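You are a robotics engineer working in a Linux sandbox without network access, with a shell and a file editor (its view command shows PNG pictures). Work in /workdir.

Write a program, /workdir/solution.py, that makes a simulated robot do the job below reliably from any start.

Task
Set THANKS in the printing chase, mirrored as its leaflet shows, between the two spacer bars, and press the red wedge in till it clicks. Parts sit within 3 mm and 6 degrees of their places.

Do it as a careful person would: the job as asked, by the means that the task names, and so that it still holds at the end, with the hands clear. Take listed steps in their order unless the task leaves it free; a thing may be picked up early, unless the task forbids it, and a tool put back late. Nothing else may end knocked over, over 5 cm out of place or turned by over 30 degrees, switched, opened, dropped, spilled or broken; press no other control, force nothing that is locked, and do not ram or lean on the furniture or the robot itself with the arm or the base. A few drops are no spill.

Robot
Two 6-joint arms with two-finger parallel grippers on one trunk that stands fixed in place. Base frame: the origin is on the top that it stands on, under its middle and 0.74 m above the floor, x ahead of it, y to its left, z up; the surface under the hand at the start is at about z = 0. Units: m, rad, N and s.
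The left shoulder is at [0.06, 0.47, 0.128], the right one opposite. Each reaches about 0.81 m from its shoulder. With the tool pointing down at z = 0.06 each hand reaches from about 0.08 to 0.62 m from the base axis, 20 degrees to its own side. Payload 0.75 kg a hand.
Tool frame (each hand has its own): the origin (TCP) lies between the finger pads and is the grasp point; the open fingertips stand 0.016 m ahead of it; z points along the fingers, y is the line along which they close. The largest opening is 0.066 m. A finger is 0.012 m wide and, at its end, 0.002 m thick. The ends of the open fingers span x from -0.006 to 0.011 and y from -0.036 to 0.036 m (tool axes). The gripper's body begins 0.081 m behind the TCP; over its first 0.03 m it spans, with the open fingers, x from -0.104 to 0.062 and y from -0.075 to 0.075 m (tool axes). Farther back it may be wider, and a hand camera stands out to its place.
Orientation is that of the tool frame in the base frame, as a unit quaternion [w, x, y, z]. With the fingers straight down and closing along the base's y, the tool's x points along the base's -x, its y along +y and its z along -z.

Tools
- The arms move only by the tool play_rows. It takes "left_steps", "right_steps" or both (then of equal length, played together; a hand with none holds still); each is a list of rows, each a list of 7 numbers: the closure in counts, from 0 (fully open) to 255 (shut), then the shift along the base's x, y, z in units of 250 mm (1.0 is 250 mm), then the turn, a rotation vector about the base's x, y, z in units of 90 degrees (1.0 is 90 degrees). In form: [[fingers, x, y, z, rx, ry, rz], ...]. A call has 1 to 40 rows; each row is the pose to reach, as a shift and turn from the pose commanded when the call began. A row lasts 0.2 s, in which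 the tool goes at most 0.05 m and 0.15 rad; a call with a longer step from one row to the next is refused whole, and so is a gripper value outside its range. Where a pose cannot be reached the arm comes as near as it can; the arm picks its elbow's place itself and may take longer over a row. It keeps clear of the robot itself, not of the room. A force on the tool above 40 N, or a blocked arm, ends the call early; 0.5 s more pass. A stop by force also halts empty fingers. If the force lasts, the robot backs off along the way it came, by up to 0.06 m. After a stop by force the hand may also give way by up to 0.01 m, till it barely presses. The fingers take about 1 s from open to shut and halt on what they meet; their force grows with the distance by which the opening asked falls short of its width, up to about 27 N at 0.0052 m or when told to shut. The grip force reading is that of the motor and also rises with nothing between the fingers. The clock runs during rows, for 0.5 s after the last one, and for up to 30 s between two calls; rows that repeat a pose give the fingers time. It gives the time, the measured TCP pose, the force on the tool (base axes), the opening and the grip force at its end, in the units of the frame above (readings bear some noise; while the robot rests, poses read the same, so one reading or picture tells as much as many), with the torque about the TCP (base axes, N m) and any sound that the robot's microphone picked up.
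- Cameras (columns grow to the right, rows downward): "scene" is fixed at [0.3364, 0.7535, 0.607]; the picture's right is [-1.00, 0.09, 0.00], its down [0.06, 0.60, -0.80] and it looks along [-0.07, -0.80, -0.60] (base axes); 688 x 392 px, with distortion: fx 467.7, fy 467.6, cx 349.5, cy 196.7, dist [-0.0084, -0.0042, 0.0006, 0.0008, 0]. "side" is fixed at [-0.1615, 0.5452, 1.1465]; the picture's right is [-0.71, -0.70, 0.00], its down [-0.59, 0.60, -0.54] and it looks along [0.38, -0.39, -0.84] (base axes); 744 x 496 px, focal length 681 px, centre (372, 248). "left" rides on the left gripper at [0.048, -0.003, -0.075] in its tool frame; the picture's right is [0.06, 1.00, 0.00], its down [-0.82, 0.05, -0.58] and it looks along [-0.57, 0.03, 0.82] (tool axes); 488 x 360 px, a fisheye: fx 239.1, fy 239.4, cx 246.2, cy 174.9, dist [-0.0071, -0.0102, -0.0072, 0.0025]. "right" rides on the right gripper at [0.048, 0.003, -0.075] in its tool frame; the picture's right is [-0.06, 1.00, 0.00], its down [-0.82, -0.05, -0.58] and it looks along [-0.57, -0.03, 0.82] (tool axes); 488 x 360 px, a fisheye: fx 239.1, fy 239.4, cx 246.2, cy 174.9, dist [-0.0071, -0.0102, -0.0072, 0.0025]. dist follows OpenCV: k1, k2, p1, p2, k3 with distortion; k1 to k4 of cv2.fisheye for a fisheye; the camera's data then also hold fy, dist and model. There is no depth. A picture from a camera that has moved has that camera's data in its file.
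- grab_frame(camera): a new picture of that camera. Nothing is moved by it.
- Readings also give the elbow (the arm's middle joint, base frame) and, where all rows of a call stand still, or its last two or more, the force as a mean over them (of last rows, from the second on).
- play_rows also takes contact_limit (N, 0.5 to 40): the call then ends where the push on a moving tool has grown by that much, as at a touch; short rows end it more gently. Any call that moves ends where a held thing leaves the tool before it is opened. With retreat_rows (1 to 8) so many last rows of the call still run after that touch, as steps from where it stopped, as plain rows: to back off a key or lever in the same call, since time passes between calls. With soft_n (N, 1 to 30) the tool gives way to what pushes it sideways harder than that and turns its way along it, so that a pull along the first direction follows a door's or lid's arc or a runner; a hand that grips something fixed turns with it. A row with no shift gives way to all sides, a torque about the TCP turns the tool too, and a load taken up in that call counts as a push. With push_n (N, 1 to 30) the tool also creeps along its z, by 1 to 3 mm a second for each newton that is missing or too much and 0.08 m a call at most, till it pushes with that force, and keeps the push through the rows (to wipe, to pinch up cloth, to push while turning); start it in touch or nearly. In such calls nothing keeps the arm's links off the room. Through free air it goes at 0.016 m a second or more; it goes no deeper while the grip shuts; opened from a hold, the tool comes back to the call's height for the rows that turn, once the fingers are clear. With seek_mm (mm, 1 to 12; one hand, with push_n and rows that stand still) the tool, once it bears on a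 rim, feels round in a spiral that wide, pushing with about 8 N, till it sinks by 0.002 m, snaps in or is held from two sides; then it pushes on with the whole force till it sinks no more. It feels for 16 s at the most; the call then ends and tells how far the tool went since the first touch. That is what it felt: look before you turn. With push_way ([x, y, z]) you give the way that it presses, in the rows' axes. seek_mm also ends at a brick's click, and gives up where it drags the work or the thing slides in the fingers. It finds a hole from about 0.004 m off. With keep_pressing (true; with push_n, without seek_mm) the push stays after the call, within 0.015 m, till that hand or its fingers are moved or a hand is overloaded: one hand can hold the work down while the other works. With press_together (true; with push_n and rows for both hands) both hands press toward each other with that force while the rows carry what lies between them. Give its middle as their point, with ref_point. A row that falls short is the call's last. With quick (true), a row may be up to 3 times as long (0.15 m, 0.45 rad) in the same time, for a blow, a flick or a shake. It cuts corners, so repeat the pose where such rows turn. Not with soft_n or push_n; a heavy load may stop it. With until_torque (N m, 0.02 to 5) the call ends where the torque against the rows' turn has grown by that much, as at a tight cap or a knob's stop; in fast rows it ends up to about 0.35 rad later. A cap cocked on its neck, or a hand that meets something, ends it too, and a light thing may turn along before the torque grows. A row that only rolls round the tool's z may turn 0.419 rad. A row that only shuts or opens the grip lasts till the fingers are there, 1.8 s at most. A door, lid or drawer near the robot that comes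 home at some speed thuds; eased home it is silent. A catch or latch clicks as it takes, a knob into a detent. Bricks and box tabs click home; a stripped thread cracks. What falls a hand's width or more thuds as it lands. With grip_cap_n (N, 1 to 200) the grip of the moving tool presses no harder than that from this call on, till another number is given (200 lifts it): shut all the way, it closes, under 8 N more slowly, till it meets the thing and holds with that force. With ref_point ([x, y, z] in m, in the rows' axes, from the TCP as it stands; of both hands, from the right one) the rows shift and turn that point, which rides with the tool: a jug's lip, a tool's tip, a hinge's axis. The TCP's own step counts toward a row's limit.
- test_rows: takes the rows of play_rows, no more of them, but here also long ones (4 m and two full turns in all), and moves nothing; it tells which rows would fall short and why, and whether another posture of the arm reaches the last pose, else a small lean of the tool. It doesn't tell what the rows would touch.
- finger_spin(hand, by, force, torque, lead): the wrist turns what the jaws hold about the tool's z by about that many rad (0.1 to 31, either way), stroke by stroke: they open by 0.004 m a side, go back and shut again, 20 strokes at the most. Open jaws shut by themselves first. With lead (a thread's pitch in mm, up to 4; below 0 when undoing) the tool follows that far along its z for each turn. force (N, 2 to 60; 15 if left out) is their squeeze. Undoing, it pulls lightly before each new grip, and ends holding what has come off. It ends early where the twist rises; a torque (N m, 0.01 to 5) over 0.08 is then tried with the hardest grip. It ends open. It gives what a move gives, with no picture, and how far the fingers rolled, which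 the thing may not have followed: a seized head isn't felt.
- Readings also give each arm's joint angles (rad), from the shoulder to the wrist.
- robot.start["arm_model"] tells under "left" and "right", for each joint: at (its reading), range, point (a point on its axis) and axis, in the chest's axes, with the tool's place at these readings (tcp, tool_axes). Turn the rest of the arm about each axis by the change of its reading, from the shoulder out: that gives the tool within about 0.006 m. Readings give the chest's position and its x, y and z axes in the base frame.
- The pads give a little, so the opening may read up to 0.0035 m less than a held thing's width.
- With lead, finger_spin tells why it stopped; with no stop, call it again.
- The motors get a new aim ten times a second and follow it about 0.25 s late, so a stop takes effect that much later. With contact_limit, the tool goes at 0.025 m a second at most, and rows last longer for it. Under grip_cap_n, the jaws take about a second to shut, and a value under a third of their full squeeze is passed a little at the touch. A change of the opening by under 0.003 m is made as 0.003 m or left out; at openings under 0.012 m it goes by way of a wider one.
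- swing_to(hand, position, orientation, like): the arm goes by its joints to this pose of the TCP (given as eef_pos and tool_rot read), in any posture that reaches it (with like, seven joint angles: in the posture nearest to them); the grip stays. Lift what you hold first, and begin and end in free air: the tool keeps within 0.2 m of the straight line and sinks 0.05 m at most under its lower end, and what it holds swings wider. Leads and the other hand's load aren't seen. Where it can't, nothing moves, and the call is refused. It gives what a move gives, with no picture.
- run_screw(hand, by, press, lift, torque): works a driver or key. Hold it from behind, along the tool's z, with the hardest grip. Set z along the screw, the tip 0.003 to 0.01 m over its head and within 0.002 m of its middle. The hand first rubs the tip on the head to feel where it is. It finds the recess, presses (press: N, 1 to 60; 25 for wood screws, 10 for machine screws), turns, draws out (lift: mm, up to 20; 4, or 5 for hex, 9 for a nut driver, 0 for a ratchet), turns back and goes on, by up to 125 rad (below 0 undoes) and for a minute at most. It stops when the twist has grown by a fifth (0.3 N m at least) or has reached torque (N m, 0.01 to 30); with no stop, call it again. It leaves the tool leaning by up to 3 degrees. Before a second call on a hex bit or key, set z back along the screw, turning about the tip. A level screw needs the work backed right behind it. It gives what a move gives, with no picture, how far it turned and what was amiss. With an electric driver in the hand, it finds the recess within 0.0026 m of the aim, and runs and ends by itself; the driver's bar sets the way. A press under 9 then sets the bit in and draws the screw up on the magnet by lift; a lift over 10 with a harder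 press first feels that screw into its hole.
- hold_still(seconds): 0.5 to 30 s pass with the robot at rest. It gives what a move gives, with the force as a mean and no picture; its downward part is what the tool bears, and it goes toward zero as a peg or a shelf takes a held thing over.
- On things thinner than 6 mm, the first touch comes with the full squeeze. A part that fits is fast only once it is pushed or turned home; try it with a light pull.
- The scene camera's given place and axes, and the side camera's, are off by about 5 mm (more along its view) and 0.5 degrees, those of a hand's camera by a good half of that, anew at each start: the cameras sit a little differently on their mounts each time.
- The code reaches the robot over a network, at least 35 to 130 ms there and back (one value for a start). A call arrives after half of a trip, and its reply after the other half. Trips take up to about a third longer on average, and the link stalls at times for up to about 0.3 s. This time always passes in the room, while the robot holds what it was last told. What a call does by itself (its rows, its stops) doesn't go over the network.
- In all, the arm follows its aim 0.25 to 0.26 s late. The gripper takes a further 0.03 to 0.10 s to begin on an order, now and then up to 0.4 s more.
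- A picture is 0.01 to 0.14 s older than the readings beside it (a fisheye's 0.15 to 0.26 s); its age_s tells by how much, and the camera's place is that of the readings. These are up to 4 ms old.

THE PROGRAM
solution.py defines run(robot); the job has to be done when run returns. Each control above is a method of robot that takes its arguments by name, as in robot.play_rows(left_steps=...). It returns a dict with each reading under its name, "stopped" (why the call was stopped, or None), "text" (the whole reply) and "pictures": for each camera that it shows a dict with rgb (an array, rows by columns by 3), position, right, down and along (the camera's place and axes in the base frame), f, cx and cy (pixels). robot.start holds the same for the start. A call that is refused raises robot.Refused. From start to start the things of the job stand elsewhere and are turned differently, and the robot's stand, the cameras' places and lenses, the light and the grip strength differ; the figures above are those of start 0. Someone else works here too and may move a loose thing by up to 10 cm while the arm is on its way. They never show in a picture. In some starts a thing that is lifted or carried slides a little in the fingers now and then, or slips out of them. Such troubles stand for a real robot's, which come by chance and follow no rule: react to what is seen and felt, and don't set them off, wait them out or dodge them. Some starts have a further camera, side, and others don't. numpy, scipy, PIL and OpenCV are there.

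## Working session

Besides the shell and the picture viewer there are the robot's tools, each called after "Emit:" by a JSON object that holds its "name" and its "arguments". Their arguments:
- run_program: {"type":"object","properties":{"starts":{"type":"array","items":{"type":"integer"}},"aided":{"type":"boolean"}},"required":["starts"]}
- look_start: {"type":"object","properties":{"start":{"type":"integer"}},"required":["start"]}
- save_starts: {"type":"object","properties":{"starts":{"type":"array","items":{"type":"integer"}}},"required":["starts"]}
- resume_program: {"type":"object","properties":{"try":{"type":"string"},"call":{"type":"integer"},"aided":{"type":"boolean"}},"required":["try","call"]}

Start 0 reads:
time_s: 0.0
left_eef_pos: [0.3193, 0.1521, 0.2538]
left_tool_rot: [-0.007, 0.002, 1.0, 0.009]
left_force: [-0.5, -0.1, 0.4]
left_torque: [0.0, 0.01, 0.03]
left_width: 0.0659
left_finger_force: 0.0
left_joint angles: [0.887, 0.199, 0.0, 1.229, 0.0, 1.737, 0.88]
left_elbow: [0.134, 0.379, 0.4099]
right_eef_pos: [0.3303, -0.1232, 0.2469]
right_tool_rot: [-0.007, -0.004, 1.0, -0.008]
right_force: [-2.0, 0.2, -1.5]
right_torque: [-0.04, 0.02, 0.0]
right_width: 0.0659
right_finger_force: 0.1
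right_joint angles: [0.909, 0.311, 0.0, 1.089, 0.002, 1.763, 0.901]
right_elbow: [0.1511, -0.353, 0.395]
chest position: [-0.0, -0.0001, 0.1281]
chest axes: [[1.0, 0.0, 0.0], [0.0, 1.0, 0.0], [0.0, 0.0, 1.0]]
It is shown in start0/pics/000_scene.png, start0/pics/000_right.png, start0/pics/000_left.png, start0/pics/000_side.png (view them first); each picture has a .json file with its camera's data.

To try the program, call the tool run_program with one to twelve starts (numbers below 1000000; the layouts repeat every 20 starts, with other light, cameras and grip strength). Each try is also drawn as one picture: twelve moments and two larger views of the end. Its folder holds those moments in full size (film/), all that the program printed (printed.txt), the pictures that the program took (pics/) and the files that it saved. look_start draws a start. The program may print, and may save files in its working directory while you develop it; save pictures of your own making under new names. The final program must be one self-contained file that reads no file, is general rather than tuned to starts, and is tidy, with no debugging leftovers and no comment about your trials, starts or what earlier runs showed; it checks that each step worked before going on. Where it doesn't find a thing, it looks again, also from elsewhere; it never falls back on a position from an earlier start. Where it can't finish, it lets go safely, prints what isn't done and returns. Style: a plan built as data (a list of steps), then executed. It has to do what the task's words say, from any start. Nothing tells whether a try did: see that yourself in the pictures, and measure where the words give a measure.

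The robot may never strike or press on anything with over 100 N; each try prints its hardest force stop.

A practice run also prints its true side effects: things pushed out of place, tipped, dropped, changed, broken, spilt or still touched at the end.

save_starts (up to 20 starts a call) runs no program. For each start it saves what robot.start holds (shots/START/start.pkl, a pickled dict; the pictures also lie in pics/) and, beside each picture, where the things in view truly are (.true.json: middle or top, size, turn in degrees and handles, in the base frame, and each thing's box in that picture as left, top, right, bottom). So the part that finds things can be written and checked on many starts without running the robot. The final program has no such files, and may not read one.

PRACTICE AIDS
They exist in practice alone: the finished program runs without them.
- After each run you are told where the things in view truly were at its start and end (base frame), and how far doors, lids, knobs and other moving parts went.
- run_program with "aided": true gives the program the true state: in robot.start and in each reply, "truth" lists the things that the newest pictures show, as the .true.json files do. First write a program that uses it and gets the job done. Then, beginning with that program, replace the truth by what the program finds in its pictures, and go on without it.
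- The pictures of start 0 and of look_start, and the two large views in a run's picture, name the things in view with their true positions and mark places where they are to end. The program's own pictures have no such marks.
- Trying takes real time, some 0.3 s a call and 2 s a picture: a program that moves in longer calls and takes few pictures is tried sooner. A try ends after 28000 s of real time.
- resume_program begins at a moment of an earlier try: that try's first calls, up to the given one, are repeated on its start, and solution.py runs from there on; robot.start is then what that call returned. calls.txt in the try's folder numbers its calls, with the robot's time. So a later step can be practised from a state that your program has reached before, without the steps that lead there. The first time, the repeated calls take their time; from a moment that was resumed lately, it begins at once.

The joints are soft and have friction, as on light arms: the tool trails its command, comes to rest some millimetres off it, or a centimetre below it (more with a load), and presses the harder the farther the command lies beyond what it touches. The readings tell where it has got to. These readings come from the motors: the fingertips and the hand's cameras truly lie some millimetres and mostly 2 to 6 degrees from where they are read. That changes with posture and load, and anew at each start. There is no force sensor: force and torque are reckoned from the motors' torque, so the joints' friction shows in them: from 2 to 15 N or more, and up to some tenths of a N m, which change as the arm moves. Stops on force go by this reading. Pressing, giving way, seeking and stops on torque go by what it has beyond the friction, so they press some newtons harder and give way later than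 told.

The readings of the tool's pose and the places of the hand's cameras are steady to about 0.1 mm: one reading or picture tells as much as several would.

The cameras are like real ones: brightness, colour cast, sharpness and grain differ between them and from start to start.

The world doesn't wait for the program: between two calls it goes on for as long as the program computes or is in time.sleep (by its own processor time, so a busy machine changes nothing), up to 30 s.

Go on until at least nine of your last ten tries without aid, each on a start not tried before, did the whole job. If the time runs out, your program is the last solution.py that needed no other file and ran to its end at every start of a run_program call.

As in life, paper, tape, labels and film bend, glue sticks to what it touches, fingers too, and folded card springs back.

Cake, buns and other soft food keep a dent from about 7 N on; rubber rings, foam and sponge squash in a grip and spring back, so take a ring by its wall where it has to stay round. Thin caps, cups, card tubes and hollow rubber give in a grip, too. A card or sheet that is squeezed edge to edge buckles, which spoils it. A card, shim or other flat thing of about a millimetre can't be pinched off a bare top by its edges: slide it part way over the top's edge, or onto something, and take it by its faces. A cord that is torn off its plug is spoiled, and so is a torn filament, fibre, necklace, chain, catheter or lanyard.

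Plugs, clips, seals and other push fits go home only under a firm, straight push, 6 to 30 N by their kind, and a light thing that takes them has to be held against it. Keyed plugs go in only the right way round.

```bash
cd /workdir; ls -laR . | head -50; cat start0/pics/*.json; nproc; free -g; python3 -c "import cv2, scipy, numpy; print(cv2.__version__, scipy.__version__, numpy.__version__)"; python3 --version; pip list 2>/dev/null
```

```text
.:
total 16
drwxr-xr-x  4 agent agent 4096 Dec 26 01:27 .
drwxr-xr-x 22 root  root  4096 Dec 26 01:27 ..
drwxr-xr-x  2 agent agent 4096 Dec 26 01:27 pics
drwxr-xr-x  3 agent agent 4096 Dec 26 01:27 start0

./pics:
total 8
drwxr-xr-x 2 agent agent 4096 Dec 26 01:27 .
drwxr-xr-x 4 agent agent 4096 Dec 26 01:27 ..

./start0:
total 12
drwxr-xr-x 3 agent agent 4096 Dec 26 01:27 .
drwxr-xr-x 4 agent agent 4096 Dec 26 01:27 ..
drwxr-xr-x 2 agent agent 4096 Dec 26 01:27 pics

./start0/pics:
total 1440
drwxr-xr-x 2 agent agent   4096 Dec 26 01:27 .
drwxr-xr-x 3 agent agent   4096 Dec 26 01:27 ..
-rw-r--r-- 1 agent agent    275 Jan  1  1970 000_left.json
-rw-r--r-- 1 agent agent 276962 Jan  1  1970 000_left.png
-rw-r--r-- 1 agent agent    278 Jan  1  1970 000_right.json
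-rw-r--r-- 1 agent agent 245305 Jan  1  1970 000_right.png
-rw-r--r-- 1 agent agent    275 Jan  1  1970 000_scene.json
-rw-r--r-- 1 agent agent 380531 Jan  1  1970 000_scene.png
-rw-r--r-- 1 agent agent    198 Jan  1  1970 000_side.json
-rw-r--r-- 1 agent agent 541131 Jan  1  1970 000_side.png
{"position": [0.2727, 0.1488, 0.3292], "right": [-0.055, 0.9983, 0.0174], "down": [0.8247, 0.0356, 0.5644], "along": [0.5629, 0.0454, -0.8254], "f": 239.1, "cx": 246.2, "cy": 174.9, "fy": 239.4, "dist": [-0.0071, -0.0102, -0.0072, 0.0025], "model": "fisheye", "age_s": 0.197}{"position": [0.2847, -0.1197, 0.3226], "right": [0.0508, 0.9986, -0.017], "down": [0.8244, -0.0323, 0.5651], "along": [0.5637, -0.0427, -0.8249], "f": 239.1, "cx": 246.2, "cy": 174.9, "fy": 239.4, "dist": [-0.0071, -0.0102, -0.0072, 0.0025], "model": "fisheye", "age_s": 0.182}{"position": [0.3364, 0.7535, 0.607], "right": [-0.9957, 0.0923, 0.0], "down": [0.0552, 0.5952, -0.8017], "along": [-0.074, -0.7983, -0.5978], "f": 467.7, "cx": 349.5, "cy": 196.7, "fy": 467.6, "dist": [-0.0084, -0.0042, 0.0006, 0.0008, 0], "model": "radial", "age_s": 0.074}{"position": [-0.1615, 0.5452, 1.1465], "right": [-0.7118, -0.7023, 0.0], "down": [-0.5891, 0.597, -0.5446], "along": [0.3825, -0.3877, -0.8387], "f": 681.4, "cx": 372.0, "cy": 248.0, "age_s": 0.07}2
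               total        used        free      shared  buff/cache   available
Mem:               3           0           3           0           0           3
Swap:              0           0           0
4.12.0 1.16.1 2.3.5
Python 3.13.15
```

View /workdir/start0/pics/000_scene.png

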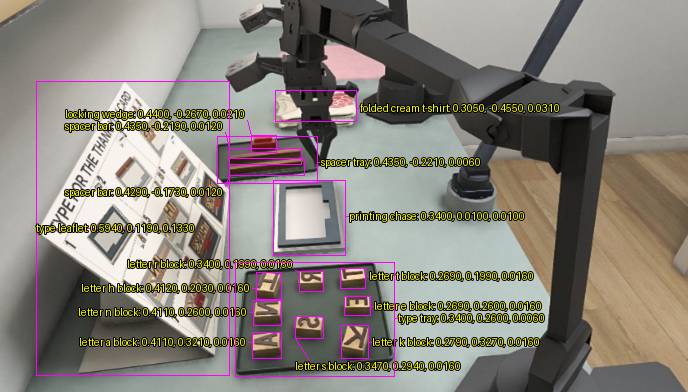

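View /workdir/start0/pics/000_right.png

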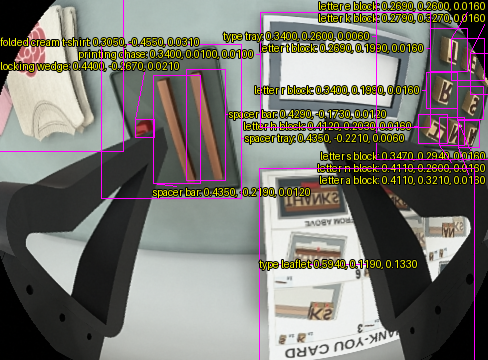

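View /workdir/start0/pics/000_left.png

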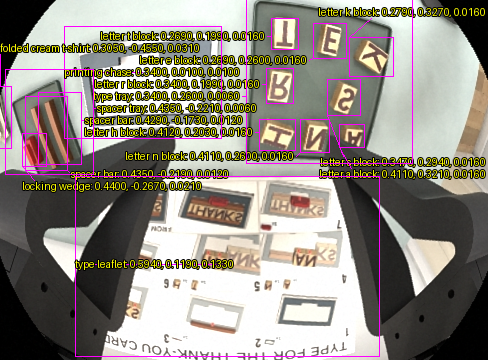

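View /workdir/start0/pics/000_side.png

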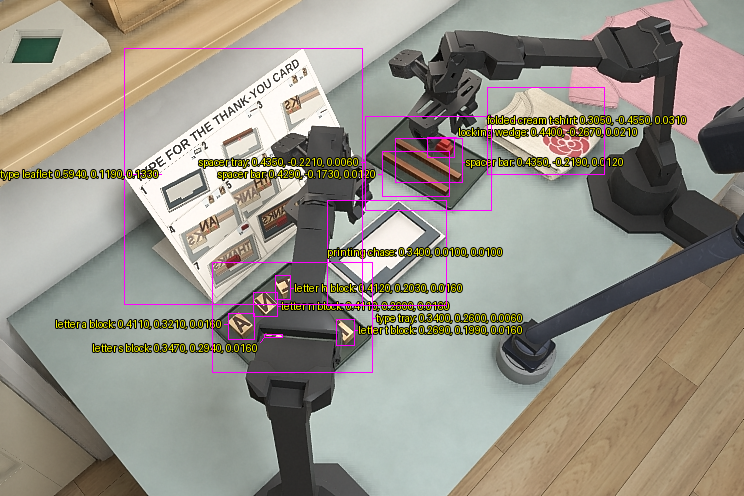

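Emit:
{"name": "save_starts", "arguments": {"starts": [0,1,2,3,4,5,6,7,8,9,10,11,12,13,14,15,16,17,18,19]}}

```text
shots/0: start.pkl, pics/000_scene.true.json, pics/000_right.true.json, pics/000_left.true.json, pics/000_side.true.json
shots/1: start.pkl, pics/000_scene.true.json, pics/000_right.true.json, pics/000_left.true.json, pics/000_side.true.json
shots/2: start.pkl, pics/000_scene.true.json, pics/000_right.true.json, pics/000_left.true.json, pics/000_side.true.json
shots/3: start.pkl, pics/000_scene.true.json, pics/000_right.true.json, pics/000_left.true.json, pics/000_side.true.json
shots/4: start.pkl, pics/000_scene.true.json, pics/000_right.true.json, pics/000_left.true.json, pics/000_side.true.json
shots/5: start.pkl, pics/000_scene.true.json, pics/000_right.true.json, pics/000_left.true.json, pics/000_side.true.json
shots/6: start.pkl, pics/000_scene.true.json, pics/000_right.true.json, pics/000_left.true.json, pics/000_side.true.json
shots/7: start.pkl, pics/000_scene.true.json, pics/000_right.true.json, pics/000_left.true.json, pics/000_side.true.json
shots/8: start.pkl, pics/000_scene.true.json, pics/000_right.true.json, pics/000_left.true.json, pics/000_side.true.json
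shots/9: start.pkl, pics/000_scene.true.json, pics/000_right.true.json, pics/000_left.true.json, pics/000_side.true.json
shots/10: start.pkl, pics/000_scene.true.json, pics/000_right.true.json, pics/000_left.true.json, pics/000_side.true.json
shots/11: start.pkl, pics/000_scene.true.json, pics/000_right.true.json, pics/000_left.true.json, pics/000_side.true.json
shots/12: start.pkl, pics/000_scene.true.json, pics/000_right.true.json, pics/000_left.true.json, pics/000_side.true.json
shots/13: start.pkl, pics/000_scene.true.json, pics/000_right.true.json, pics/000_left.true.json, pics/000_side.true.json
shots/14: start.pkl, pics/000_scene.true.json, pics/000_right.true.json, pics/000_left.true.json, pics/000_side.true.json
shots/15: start.pkl, pics/000_scene.true.json, pics/000_right.true.json, pics/000_left.true.json, pics/000_side.true.json
shots/16: start.pkl, pics/000_scene.true.json, pics/000_right.true.json, pics/000_left.true.json, pics/000_side.true.json
shots/17: start.pkl, pics/000_scene.true.json, pics/000_right.true.json, pics/000_left.true.json, pics/000_side.true.json
shots/18: start.pkl, pics/000_scene.true.json, pics/000_right.true.json, pics/000_left.true.json, pics/000_side.true.json
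shots/19: start.pkl, pics/000_scene.true.json, pics/000_right.true.json, pics/000_left.true.json, pics/000_side.true.json
```

```bash
cd /workdir; ls shots/0 shots/0/pics; cat shots/0/pics/000_scene.true.json; python3 -c "
import pickle
d=pickle.load(open('shots/0/start.pkl','rb'))
for k,v in d.items():
    if k=='pictures':
        for c,p in v.items(): print(c,{a:(b if a!='rgb' else b.shape) for a,b in p.items()})
    else: print(k,v)
"
```

```text
shots/0:
pics
start.pkl

shots/0/pics:
000_left.json
000_left.png
000_left.true.json
000_right.json
000_right.png
000_right.true.json
000_scene.json
000_scene.png
000_scene.true.json
000_side.json
000_side.png
000_side.true.json
{"time_s": 0.0, "things": [{"name": "letter s block", "centre": [0.347, 0.294, 0.016], "size": [0.024, 0.04, 0.023], "yaw": 79.0, "tilt": 0, "foot_top_z": [0.004, 0.027], "box": [295, 316, 323, 338]}, {"name": "letter k block", "centre": [0.279, 0.327, 0.016], "size": [0.032, 0.04, 0.023], "yaw": 161.0, "tilt": 0, "foot_top_z": [0.004, 0.027], "box": [341, 325, 368, 358]}, {"name": "letter n block", "centre": [0.411, 0.26, 0.016], "size": [0.03, 0.04, 0.023], "yaw": -92.0, "tilt": 0, "foot_top_z": [0.004, 0.027], "box": [253, 300, 281, 325]}, {"name": "letter a block", "centre": [0.411, 0.321, 0.016], "size": [0.028, 0.04, 0.023], "yaw": -88.0, "tilt": 0, "foot_top_z": [0.004, 0.027], "box": [252, 332, 281, 358]}, {"name": "letter h block", "centre": [0.412, 0.203, 0.016], "size": [0.031, 0.04, 0.023], "yaw": -15.0, "tilt": 0, "foot_top_z": [0.004, 0.027], "box": [256, 272, 281, 299]}, {"name": "letter t block", "centre": [0.269, 0.199, 0.016], "size": [0.025, 0.04, 0.023], "yaw": -88.0, "tilt": 0, "foot_top_z": [0.004, 0.027], "box": [340, 268, 365, 288]}, {"name": "spacer bar", "centre": [0.429,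 -0.173, 0.012], "size": [0.169, 0.014, 0.016], "yaw": 7.0, "tilt": 0, "foot_top_z": [0.004, 0.02], "box": [229, 158, 304, 175]}, {"name": "spacer bar", "centre": [0.435, -0.219, 0.012], "size": [0.169, 0.014, 0.016], "yaw": 7.0, "tilt": 0, "foot_top_z": [0.004, 0.02], "box": [229, 148, 301, 164]}, {"name": "locking wedge", "centre": [0.44, -0.267, 0.021], "size": [0.06, 0.02, 0.034], "yaw": 7.0, "tilt": 0, "foot_top_z": [0.004, 0.038], "box": [251, 135, 276, 152]}, {"name": "letter r block", "centre": [0.34, 0.199, 0.016], "size": [0.026, 0.04, 0.023], "yaw": -94.0, "tilt": 0, "foot_top_z": [0.004, 0.027], "box": [299, 271, 323, 291]}, {"name": "letter e block", "centre": [0.269, 0.26, 0.016], "size": [0.022, 0.04, 0.023], "yaw": -94.0, "tilt": 0, "foot_top_z": [0.004, 0.027], "box": [344, 296, 370, 315]}, {"name": "printing chase", "centre": [0.34, 0.01, 0.01], "size": [0.215, 0.133, 0.02], "yaw": -90.0, "tilt": 0, "foot_top_z": [0.0, 0.02], "box": [273, 180, 345, 255]}, {"name": "type tray", "centre": [0.34, 0.26, 0.006], "size": [0.2, 0.23, 0.012], "yaw": -90.0, "tilt": 0, "foot_top_z": [0.0, 0.012], "box": [235, 262, 394, 376]}, {"name": "spacer tray", "centre": [0.435, -0.221, 0.006], "size": [0.16, 0.23, 0.012], "yaw": -83.0, "tilt": 0, "foot_top_z": [0.0, 0.012], "box": [217, 136, 317, 183]}, {"name": "type leaflet", "centre": [0.594, 0.119, 0.133], "size": [0.42, 0.193, 0.265], "yaw": -87.0, "tilt": 0, "foot_top_z": [0.0, 0.265], "box": [36, 81, 229, 375]}, {"name": "folded cream t-shirt", "centre": [0.305, -0.455, 0.031], "size": [0.189, 0.229, 0.021], "yaw": -89.0, "tilt": 0, "foot_top_z": [0.021, 0.042], "box": [275, 90, 356, 121]}]}stopped None
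text time_s: 0.0
left_eef_pos: [0.3193, 0.1521, 0.2538]
left_tool_rot: [-0.007, 0.002, 1.0, 0.009]
left_force: [-0.5, -0.1, 0.4]
left_torque: [0.0, 0.01, 0.03]
left_width: 0.0659
left_finger_force: 0.0
left_joint angles: [0.887, 0.199, 0.0, 1.229, 0.0, 1.737, 0.88]
left_elbow: [0.134, 0.379, 0.4099]
right_eef_pos: [0.3303, -0.1232, 0.2469]
right_tool_rot: [-0.007, -0.004, 1.0, -0.008]
right_force: [-2.0, 0.2, -1.5]
right_torque: [-0.04, 0.02, 0.0]
right_width: 0.0659
right_finger_force: 0.1
right_joint angles: [0.909, 0.311, 0.0, 1.089, 0.002, 1.763, 0.901]
right_elbow: [0.1511, -0.353, 0.395]
chest position: [-0.0, -0.0001, 0.1281]
chest axes: [[1.0, 0.0, 0.0], [0.0, 1.0, 0.0], [0.0, 0.0, 1.0]]
time_s 0.0
left_eef_pos [0.3193, 0.1521, 0.2538]
left_tool_rot [-0.007, 0.002, 1.0, 0.009]
left_force [-0.5, -0.1, 0.4]
left_torque [0.0, 0.01, 0.03]
left_width 0.0659
left_finger_force 0.0
left_joint angles [0.887, 0.199, 0.0, 1.229, 0.0, 1.737, 0.88]
left_elbow [0.134, 0.379, 0.4099]
right_eef_pos [0.3303, -0.1232, 0.2469]
right_tool_rot [-0.007, -0.004, 1.0, -0.008]
right_force [-2.0, 0.2, -1.5]
right_torque [-0.04, 0.02, 0.0]
right_width 0.0659
right_finger_force 0.1
right_joint angles [0.909, 0.311, 0.0, 1.089, 0.002, 1.763, 0.901]
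right_elbow [0.1511, -0.353, 0.395]
chest position [-0.0, -0.0001, 0.1281]
chest axes [[1.0, 0.0, 0.0], [0.0, 1.0, 0.0], [0.0, 0.0, 1.0]]
scene {'position': array([0.3364, 0.7535, 0.607 ]), 'right': array([-0.9957,  0.0923,  0.    ]), 'down': array([ 0.0552,  0.5952, -0.8017]), 'along': array([-0.074 , -0.7983, -0.5978]), 'f': 467.7, 'cx': 349.5, 'cy': 196.7, 'fy': 467.6, 'dist': array([-0.0084, -0.0042,  0.0006,  0.0008,  0.    ]), 'model': 'radial', 'age_s': 0.074, 'rgb': (392, 688, 3)}
right {'position': array([ 0.2847, -0.1197,  0.3226]), 'right': array([ 0.0508,  0.9986, -0.017 ]), 'down': array([ 0.8244, -0.0323,  0.5651]), 'along': array([ 0.5637, -0.0427, -0.8249]), 'f': 239.1, 'cx': 246.2, 'cy': 174.9, 'fy': 239.4, 'dist': array([-0.0071, -0.0102, -0.0072,  0.0025]), 'model': 'fisheye', 'age_s': 0.182, 'rgb': (360, 488, 3)}
left {'position': array([0.2727, 0.1488, 0.3292]), 'right': array([-0.055 ,  0.9983,  0.0174]), 'down': array([0.8247, 0.0356, 0.5644]), 'along': array([ 0.5629,  0.0454, -0.8254]), 'f': 239.1, 'cx': 246.2, 'cy': 174.9, 'fy': 239.4, 'dist': array([-0.0071, -0.0102, -0.0072,  0.0025]), 'model': 'fisheye', 'age_s': 0.197, 'rgb': (360, 488, 3)}
side {'position': array([-0.1615,  0.5452,  1.1465]), 'right': array([-0.7118, -0.7023,  0.    ]), 'down': array([-0.5891,  0.597 , -0.5446]), 'along': array([ 0.3825, -0.3877, -0.8387]), 'f': 681.4, 'cx': 372.0, 'cy': 248.0, 'age_s': 0.07, 'rgb': (496, 744, 3)}
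arm_model {'left': {'at': [0.8868, 0.19897, 0.0, 1.22784, 0.00052, 1.73695, 0.88], 'range': [[-3.05433, 3.05433], [-1.81514, 1.22173], [0.0, 0.0], [0.03491, 3.10669], [-3.05433, 3.05433], [-1.8326, 2.19911], [-3.05433, 3.05433]], 'point': [[0.06, 0.47, -0.048], [0.06, 0.47, 0.0], [0.06, 0.47, 0.0], [0.1343, 0.3788, 0.2824], [0.2594, 0.2254, 0.311], [0.322, 0.1487, 0.3254], [0.3204, 0.1505, 0.2207]], 'axis': [[0.0, 0.0, -1.0], [0.7751, 0.6319, 0.0], [0.0, 0.0, 0.0], [0.7751, 0.6319, 0.0], [-0.6254, 0.767, -0.1435], [0.7751, 0.6318, -0.0005], [0.0144, -0.0168, 0.9998]], 'slides': [False, False, False, False, False, False, False], 'tcp': [0.3192, 0.1521, 0.1257], 'tool_axes': [[-0.9999, 0.006, 0.0137], [0.0063, 0.9998, 0.0167], [-0.0136, 0.0168, -0.9998]]}, 'right': {'at': [0.90844, 0.31049, 0.0, 1.08909, 0.00087, 1.76331, 0.90042], 'range': [[-3.05433, 3.05433], [-1.81514, 1.22173], [0.0, 0.0], [0.03491, 3.10669], [-3.05433, 3.05433], [-1.8326, 2.19911], [-3.05433, 3.05433]], 'point': [[0.06, -0.47, -0.048], [0.06, -0.47, 0.0], [0.06, -0.47, 0.0], [0.1512, -0.353, 0.2675], [0.2724, -0.1976, 0.3016], [0.333, -0.1199, 0.3186], [0.3316, -0.1216, 0.2139]], 'axis': [[0.0, 0.0, 1.0], [-0.7886, 0.6149, 0.0], [0.0, 0.0, 0.0], [-0.7886, 0.6149, 0.0], [0.606, 0.7771, 0.1703], [-0.7887, 0.6148, 0.0009], [-0.0138, -0.0162, -0.9998]], 'slides': [False, False, False, False, False, False, False], 'tcp': [0.3303, -0.1231, 0.1189], 'tool_axes': [[-0.9999, -0.0074, 0.0132], [-0.0076, 0.9998, -0.0161], [-0.013, -0.0162, -0.9998]]}}
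```

```bash
cd /workdir; mkdir -p tmp; cat > tmp/mont.py <<'E'
import pickle, numpy as np, cv2, json, sys
def load(s): return pickle.load(open(f'/workdir/shots/{s}/start.pkl','rb'))
for cam in ['scene','left','right']:
  for part in range(2):
    ims=[]
    for s in range(part*10,part*10+10):
        d=load(s); im=d['pictures'][cam]['rgb'][:,:,::-1].copy()
        cv2.putText(im,str(s),(5,25),0,0.8,(0,0,255),2)
        ims.append(im)
    H=max(i.shape[0] for i in ims);W=max(i.shape[1] for i in ims)
    ims=[cv2.copyMakeBorder(i,0,H-i.shape[0],0,W-i.shape[1],0) for i in ims]
    while len(ims)%3: ims.append(np.zeros_like(ims[0]))
    M=np.vstack([np.hstack(ims[i:i+3]) for i in range(0,len(ims),3)])
    cv2.imwrite(f'/workdir/tmp/m_{cam}{part}.png',M)
for s in range(20):
    d=load(s)
    print(s,list(d['pictures']),d['left_eef_pos'],d['right_eef_pos'],d['pictures']['scene']['position'],d['pictures']['scene']['rgb'].shape,d['pictures']['left']['rgb'].shape,d['pictures']['left']['f'])
    th={}
    for c in d['pictures']:
        for t in json.load(open(f'/workdir/shots/{s}/pics/000_{c}.true.json'))['things']:
            th[(t['name'],tuple(t['centre']))]=t
    for k in sorted(th): print('   ',k,th[k]['yaw'],th[k]['size'])
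E
python3 tmp/mont.py > tmp/all.txt; head -120 tmp/all.txt
```

```text
0 ['scene', 'right', 'left', 'side'] [0.3193, 0.1521, 0.2538] [0.3303, -0.1232, 0.2469] [0.3364 0.7535 0.607 ] (392, 688, 3) (360, 488, 3) 239.1
    ('folded cream t-shirt', (0.305, -0.455, 0.031)) -89.0 [0.189, 0.229, 0.021]
    ('letter a block', (0.411, 0.321, 0.016)) -88.0 [0.028, 0.04, 0.023]
    ('letter e block', (0.269, 0.26, 0.016)) -94.0 [0.022, 0.04, 0.023]
    ('letter h block', (0.412, 0.203, 0.016)) -15.0 [0.031, 0.04, 0.023]
    ('letter k block', (0.279, 0.327, 0.016)) 161.0 [0.032, 0.04, 0.023]
    ('letter n block', (0.411, 0.26, 0.016)) -92.0 [0.03, 0.04, 0.023]
    ('letter r block', (0.34, 0.199, 0.016)) -94.0 [0.026, 0.04, 0.023]
    ('letter s block', (0.347, 0.294, 0.016)) 79.0 [0.024, 0.04, 0.023]
    ('letter t block', (0.269, 0.199, 0.016)) -88.0 [0.025, 0.04, 0.023]
    ('locking wedge', (0.44, -0.267, 0.021)) 7.0 [0.06, 0.02, 0.034]
    ('printing chase', (0.34, 0.01, 0.01)) -90.0 [0.215, 0.133, 0.02]
    ('spacer bar', (0.429, -0.173, 0.012)) 7.0 [0.169, 0.014, 0.016]
    ('spacer bar', (0.435, -0.219, 0.012)) 7.0 [0.169, 0.014, 0.016]
    ('spacer tray', (0.435, -0.221, 0.006)) -83.0 [0.16, 0.23, 0.012]
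    ('type leaflet', (0.594, 0.119, 0.133)) -87.0 [0.42, 0.193, 0.265]
    ('type tray', (0.34, 0.26, 0.006)) -90.0 [0.2, 0.23, 0.012]
1 ['scene', 'right', 'left', 'side'] [0.3038, 0.1814, 0.2851] [0.2839, -0.0446, 0.2483] [-0.1313  0.372   0.7694] (392, 688, 3) (360, 488, 3) 239.1
    ('letter a block', (0.42, 0.252, 0.016)) -176.0 [0.028, 0.04, 0.023]
    ('letter e block', (0.269, 0.26, 0.016)) -94.0 [0.022, 0.04, 0.023]
    ('letter h block', (0.397, 0.18, 0.016)) -92.0 [0.031, 0.04, 0.023]
    ('letter k block', (0.278, 0.333, 0.016)) -97.0 [0.032, 0.04, 0.023]
    ('letter n block', (0.326, 0.253, 0.016)) -106.0 [0.03, 0.04, 0.023]
    ('letter r block', (0.34, 0.199, 0.016)) -94.0 [0.026, 0.04, 0.023]
    ('letter s block', (0.335, 0.308, 0.016)) -107.0 [0.024, 0.04, 0.023]
    ('letter t block', (0.196, 0.059, 0.012)) -158.0 [0.025, 0.04, 0.023]
    ('locking wedge', (0.333, -0.255, 0.021)) -3.0 [0.06, 0.02, 0.034]
    ('printing chase', (0.34, 0.01, 0.01)) -90.0 [0.215, 0.133, 0.02]
    ('spacer bar', (0.336, -0.207, 0.012)) -3.0 [0.169, 0.014, 0.016]
    ('spacer bar', (0.338, -0.161, 0.012)) -3.0 [0.169, 0.014, 0.016]
    ('spacer tray', (0.335, -0.209, 0.006)) -93.0 [0.16, 0.23, 0.012]
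    ('type leaflet', (0.6, 0.036, 0.133)) -82.0 [0.42, 0.193, 0.265]
    ('type tray', (0.34, 0.26, 0.006)) -90.0 [0.2, 0.23, 0.012]
2 ['scene', 'right', 'left', 'side'] [0.37, 0.2867, 0.2659] [0.3345, -0.1089, 0.2494] [-0.1521 -0.3665  0.7516] (392, 688, 3) (360, 488, 3) 239.1
    ('folded cream t-shirt', (0.305, -0.455, 0.031)) -89.0 [0.189, 0.229, 0.021]
    ('letter a block', (0.401, 0.298, 0.016)) -22.0 [0.028, 0.04, 0.023]
    ('letter e block', (0.269, 0.26, 0.016)) -94.0 [0.022, 0.04, 0.023]
    ('letter h block', (0.34, 0.26, 0.016)) -87.0 [0.031, 0.04, 0.023]
    ('letter k block', (0.269, 0.321, 0.016)) -87.0 [0.032, 0.04, 0.023]
    ('letter n block', (0.402, 0.214, 0.016)) 30.0 [0.03, 0.04, 0.023]
    ('letter r block', (0.34, 0.199, 0.016)) -94.0 [0.026, 0.04, 0.023]
    ('letter s block', (0.34, 0.321, 0.016)) -92.0 [0.024, 0.04, 0.023]
    ('letter t block', (0.269, 0.199, 0.016)) -88.0 [0.025, 0.04, 0.023]
    ('locking wedge', (0.336, -0.275, 0.021)) -5.0 [0.06, 0.02, 0.034]
    ('printing chase', (0.34, 0.01, 0.01)) -90.0 [0.215, 0.133, 0.02]
    ('spacer bar', (0.34, -0.227, 0.012)) -5.0 [0.169, 0.014, 0.016]
    ('spacer bar', (0.344, -0.181, 0.012)) -5.0 [0.169, 0.014, 0.016]
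    ('spacer tray', (0.34, -0.229, 0.006)) -95.0 [0.16, 0.23, 0.012]
    ('type leaflet', (0.61, -0.015, 0.133)) -92.0 [0.42, 0.193, 0.265]
    ('type tray', (0.34, 0.26, 0.006)) -90.0 [0.2, 0.23, 0.012]
3 ['scene', 'right', 'left', 'side'] [0.317, 0.1578, 0.2725] [0.283, -0.0519, 0.2614] [-0.1789  1.1543  1.1566] (392, 688, 3) (360, 488, 3) 239.1
    ('letter a block', (0.348, 0.317, 0.016)) 106.0 [0.028, 0.04, 0.023]
    ('letter e block', (0.269, 0.26, 0.016)) -94.0 [0.022, 0.04, 0.023]
    ('letter h block', (0.413, 0.317, 0.016)) -21.0 [0.031, 0.04, 0.023]
    ('letter k block', (0.253, 0.311, 0.016)) -85.0 [0.032, 0.04, 0.023]
    ('letter n block', (0.412, 0.22, 0.016)) 138.0 [0.03, 0.04, 0.023]
    ('letter r block', (0.34, 0.199, 0.016)) -94.0 [0.026, 0.04, 0.023]
    ('letter s block', (0.432, 0.138, 0.012)) 179.0 [0.024, 0.04, 0.023]
    ('letter t block', (0.269, 0.199, 0.016)) -88.0 [0.025, 0.04, 0.023]
    ('locking wedge', (0.315, -0.252, 0.021)) -7.0 [0.06, 0.02, 0.034]
    ('printing chase', (0.34, 0.01, 0.01)) -90.0 [0.215, 0.133, 0.02]
    ('spacer bar', (0.32, -0.204, 0.012)) -7.0 [0.169, 0.014, 0.016]
    ('spacer bar', (0.326, -0.158, 0.012)) -7.0 [0.169, 0.014, 0.016]
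    ('spacer tray', (0.32, -0.206, 0.006)) -97.0 [0.16, 0.23, 0.012]
    ('truffle tray', (0.607, -0.106, 0.566)) -90.0 [0.14, 0.08, 0.012]
    ('type leaflet', (0.6, -0.024, 0.133)) -93.0 [0.42, 0.193, 0.265]
    ('type tray', (0.34, 0.26, 0.006)) -90.0 [0.2, 0.23, 0.012]
4 ['scene', 'right', 'left', 'side'] [0.3095, 0.171, 0.2419] [0.3267, -0.1312, 0.2424] [-0.1533 -0.9382  1.3777] (392, 688, 3) (360, 488, 3) 239.1
    ('letter a block', (0.429, 0.27, 0.016)) 148.0 [0.028, 0.04, 0.023]
    ('letter e block', (0.269, 0.21, 0.016)) -94.0 [0.022, 0.04, 0.023]
    ('letter h block', (0.355, 0.227, 0.016)) -96.0 [0.031, 0.04, 0.023]
    ('letter k block', (0.269, 0.271, 0.016)) -87.0 [0.032, 0.04, 0.023]
    ('letter n block', (0.428, 0.203, 0.016)) -71.0 [0.03, 0.04, 0.023]
    ('letter r block', (0.34, 0.149, 0.016)) -94.0 [0.026, 0.04, 0.023]
    ('letter s block', (0.34, 0.271, 0.016)) -92.0 [0.024, 0.04, 0.023]
    ('letter t block', (0.269, 0.149, 0.016)) -88.0 [0.025, 0.04, 0.023]
    ('locking wedge', (0.349, -0.329, 0.021)) 3.0 [0.06, 0.02, 0.034]
    ('printing chase', (0.34, -0.04, 0.01)) -90.0 [0.215, 0.133, 0.02]
    ('spacer bar', (0.345, -0.235, 0.012)) 3.0 [0.169, 0.014, 0.016]
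    ('spacer bar', (0.347, -0.281, 0.012)) 3.0 [0.169, 0.014, 0.016]
    ('spacer tray', (0.347, -0.283, 0.006)) -87.0 [0.16, 0.23, 0.012]
    ('truffle tray', (0.607, -0.156, 0.566)) -90.0 [0.14, 0.08, 0.012]
    ('type leaflet', (0.588, 0.042, 0.133)) -85.0 [0.42, 0.193, 0.265]
    ('type tray', (0.34, 0.21, 0.006)) -90.0 [0.2, 0.23, 0.012]
5 ['scene', 'right', 'left', 'side'] [0.283, 0.2132, 0.3012] [0.3326, -0.1147, 0.2119] [-0.2553 -1.029   1.2011] (392, 688, 3) (360, 488, 3) 239.1
    ('folded cream t-shirt', (0.305, -0.455, 0.031)) -89.0 [0.189, 0.229, 0.021]
    ('letter a block', (0.396, 0.317, 0.016)) -82.0 [0.028, 0.04, 0.023]
    ('letter e block', (0.262, 0.241, 0.016)) -88.0 [0.022, 0.04, 0.023]
    ('letter h block', (0.333, 0.249, 0.016)) -81.0 [0.031, 0.04, 0.023]
    ('letter k block', (0.255, 0.302, 0.016)) -81.0 [0.032, 0.04, 0.023]
    ('letter n block', (0.403, 0.257, 0.016)) -86.0 [0.03, 0.04, 0.023]
    ('letter r block', (0.339, 0.188, 0.016)) -88.0 [0.026, 0.04, 0.023]
    ('letter s block', (0.326, 0.309, 0.016)) -86.0 [0.024, 0.04, 0.023]
    ('letter t block', (0.209, 0.073, 0.012)) 179.0 [0.025, 0.04, 0.023]
    ('locking wedge', (0.367, -0.284, 0.021)) 2.0 [0.06, 0.02, 0.034]
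    ('printing chase', (0.34, 0.01, 0.01)) -90.0 [0.215, 0.133, 0.02]
    ('spacer bar', (0.363, -0.19, 0.012)) 2.0 [0.169, 0.014, 0.016]
    ('spacer bar', (0.365, -0.236, 0.012)) 2.0 [0.169, 0.014, 0.016]
    ('spacer tray', (0.365, -0.238, 0.006)) -88.0 [0.16, 0.23, 0.012]
    ('type leaflet', (0.605, -0.032, 0.133)) -88.0 [0.42, 0.193, 0.265]
    ('type tray', (0.333, 0.249, 0.006)) -84.0 [0.2, 0.23, 0.012]
6 ['scene', 'right', 'left', 'side'] [0.3329, 0.1167, 0.2114] [0.3622, -0.2055, 0.2126] [0.1966 0.4419 0.7848] (392, 688, 3) (360, 488, 3) 239.1
    ('folded cream t-shirt', (0.305, -0.555, 0.031)) -89.0 [0.189, 0.229, 0.021]
    ('letter a block', (0.399, 0.208, 0.016)) -86.0 [0.028, 0.04, 0.023]
    ('letter e block', (0.26, 0.142, 0.016)) -92.0 [0.022, 0.04, 0.023]
    ('letter h block', (0.331, 0.145, 0.016)) -85.0 [0.031, 0.04, 0.023]
    ('letter k block', (0.257, 0.203, 0.016)) -85.0 [0.032, 0.04, 0.023]
    ('letter n block', (0.402, 0.133, 0.016)) -139.0 [0.03, 0.04, 0.023]
    ('letter r block', (0.333, 0.084, 0.016)) -92.0 [0.026, 0.04, 0.023]
    ('letter s block', (0.328, 0.206, 0.016)) -90.0 [0.024, 0.04, 0.023]
    ('letter t block', (0.201, -0.03, 0.012)) 89.0 [0.025, 0.04, 0.023]
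    ('locking wedge', (0.321, -0.367, 0.021)) -10.0 [0.06, 0.02, 0.034]
    ('printing chase', (0.34, -0.09, 0.01)) -90.0 [0.215, 0.133, 0.02]
    ('spacer bar', (0.33, -0.319, 0.012)) -10.0 [0.169, 0.014, 0.016]
    ('spacer bar', (0.336, -0.288, 0.012)) -10.0 [0.169, 0.014, 0.016]
    ('spacer tray', (0.33, -0.321, 0.006)) -100.0 [0.16, 0.23, 0.012]
    ('type leaflet', (0.594, -0.153, 0.133)) -87.0 [0.42, 0.193, 0.265]
    ('type tray', (0.331, 0.145, 0.006)) -88.0 [0.2, 0.23, 0.012]
7 ['scene', 'right', 'left', 'side'] [0.3331, 0.1154, 0.2115] [0.3674, -0.2477, 0.2128] [-0.6512  1.4165  1.2467] (392, 688, 3) (360, 488, 3) 239.1
    ('folded cream t-shirt', (0.305, -0.555, 0.031)) -89.0 [0.189, 0.229, 0.021]
```

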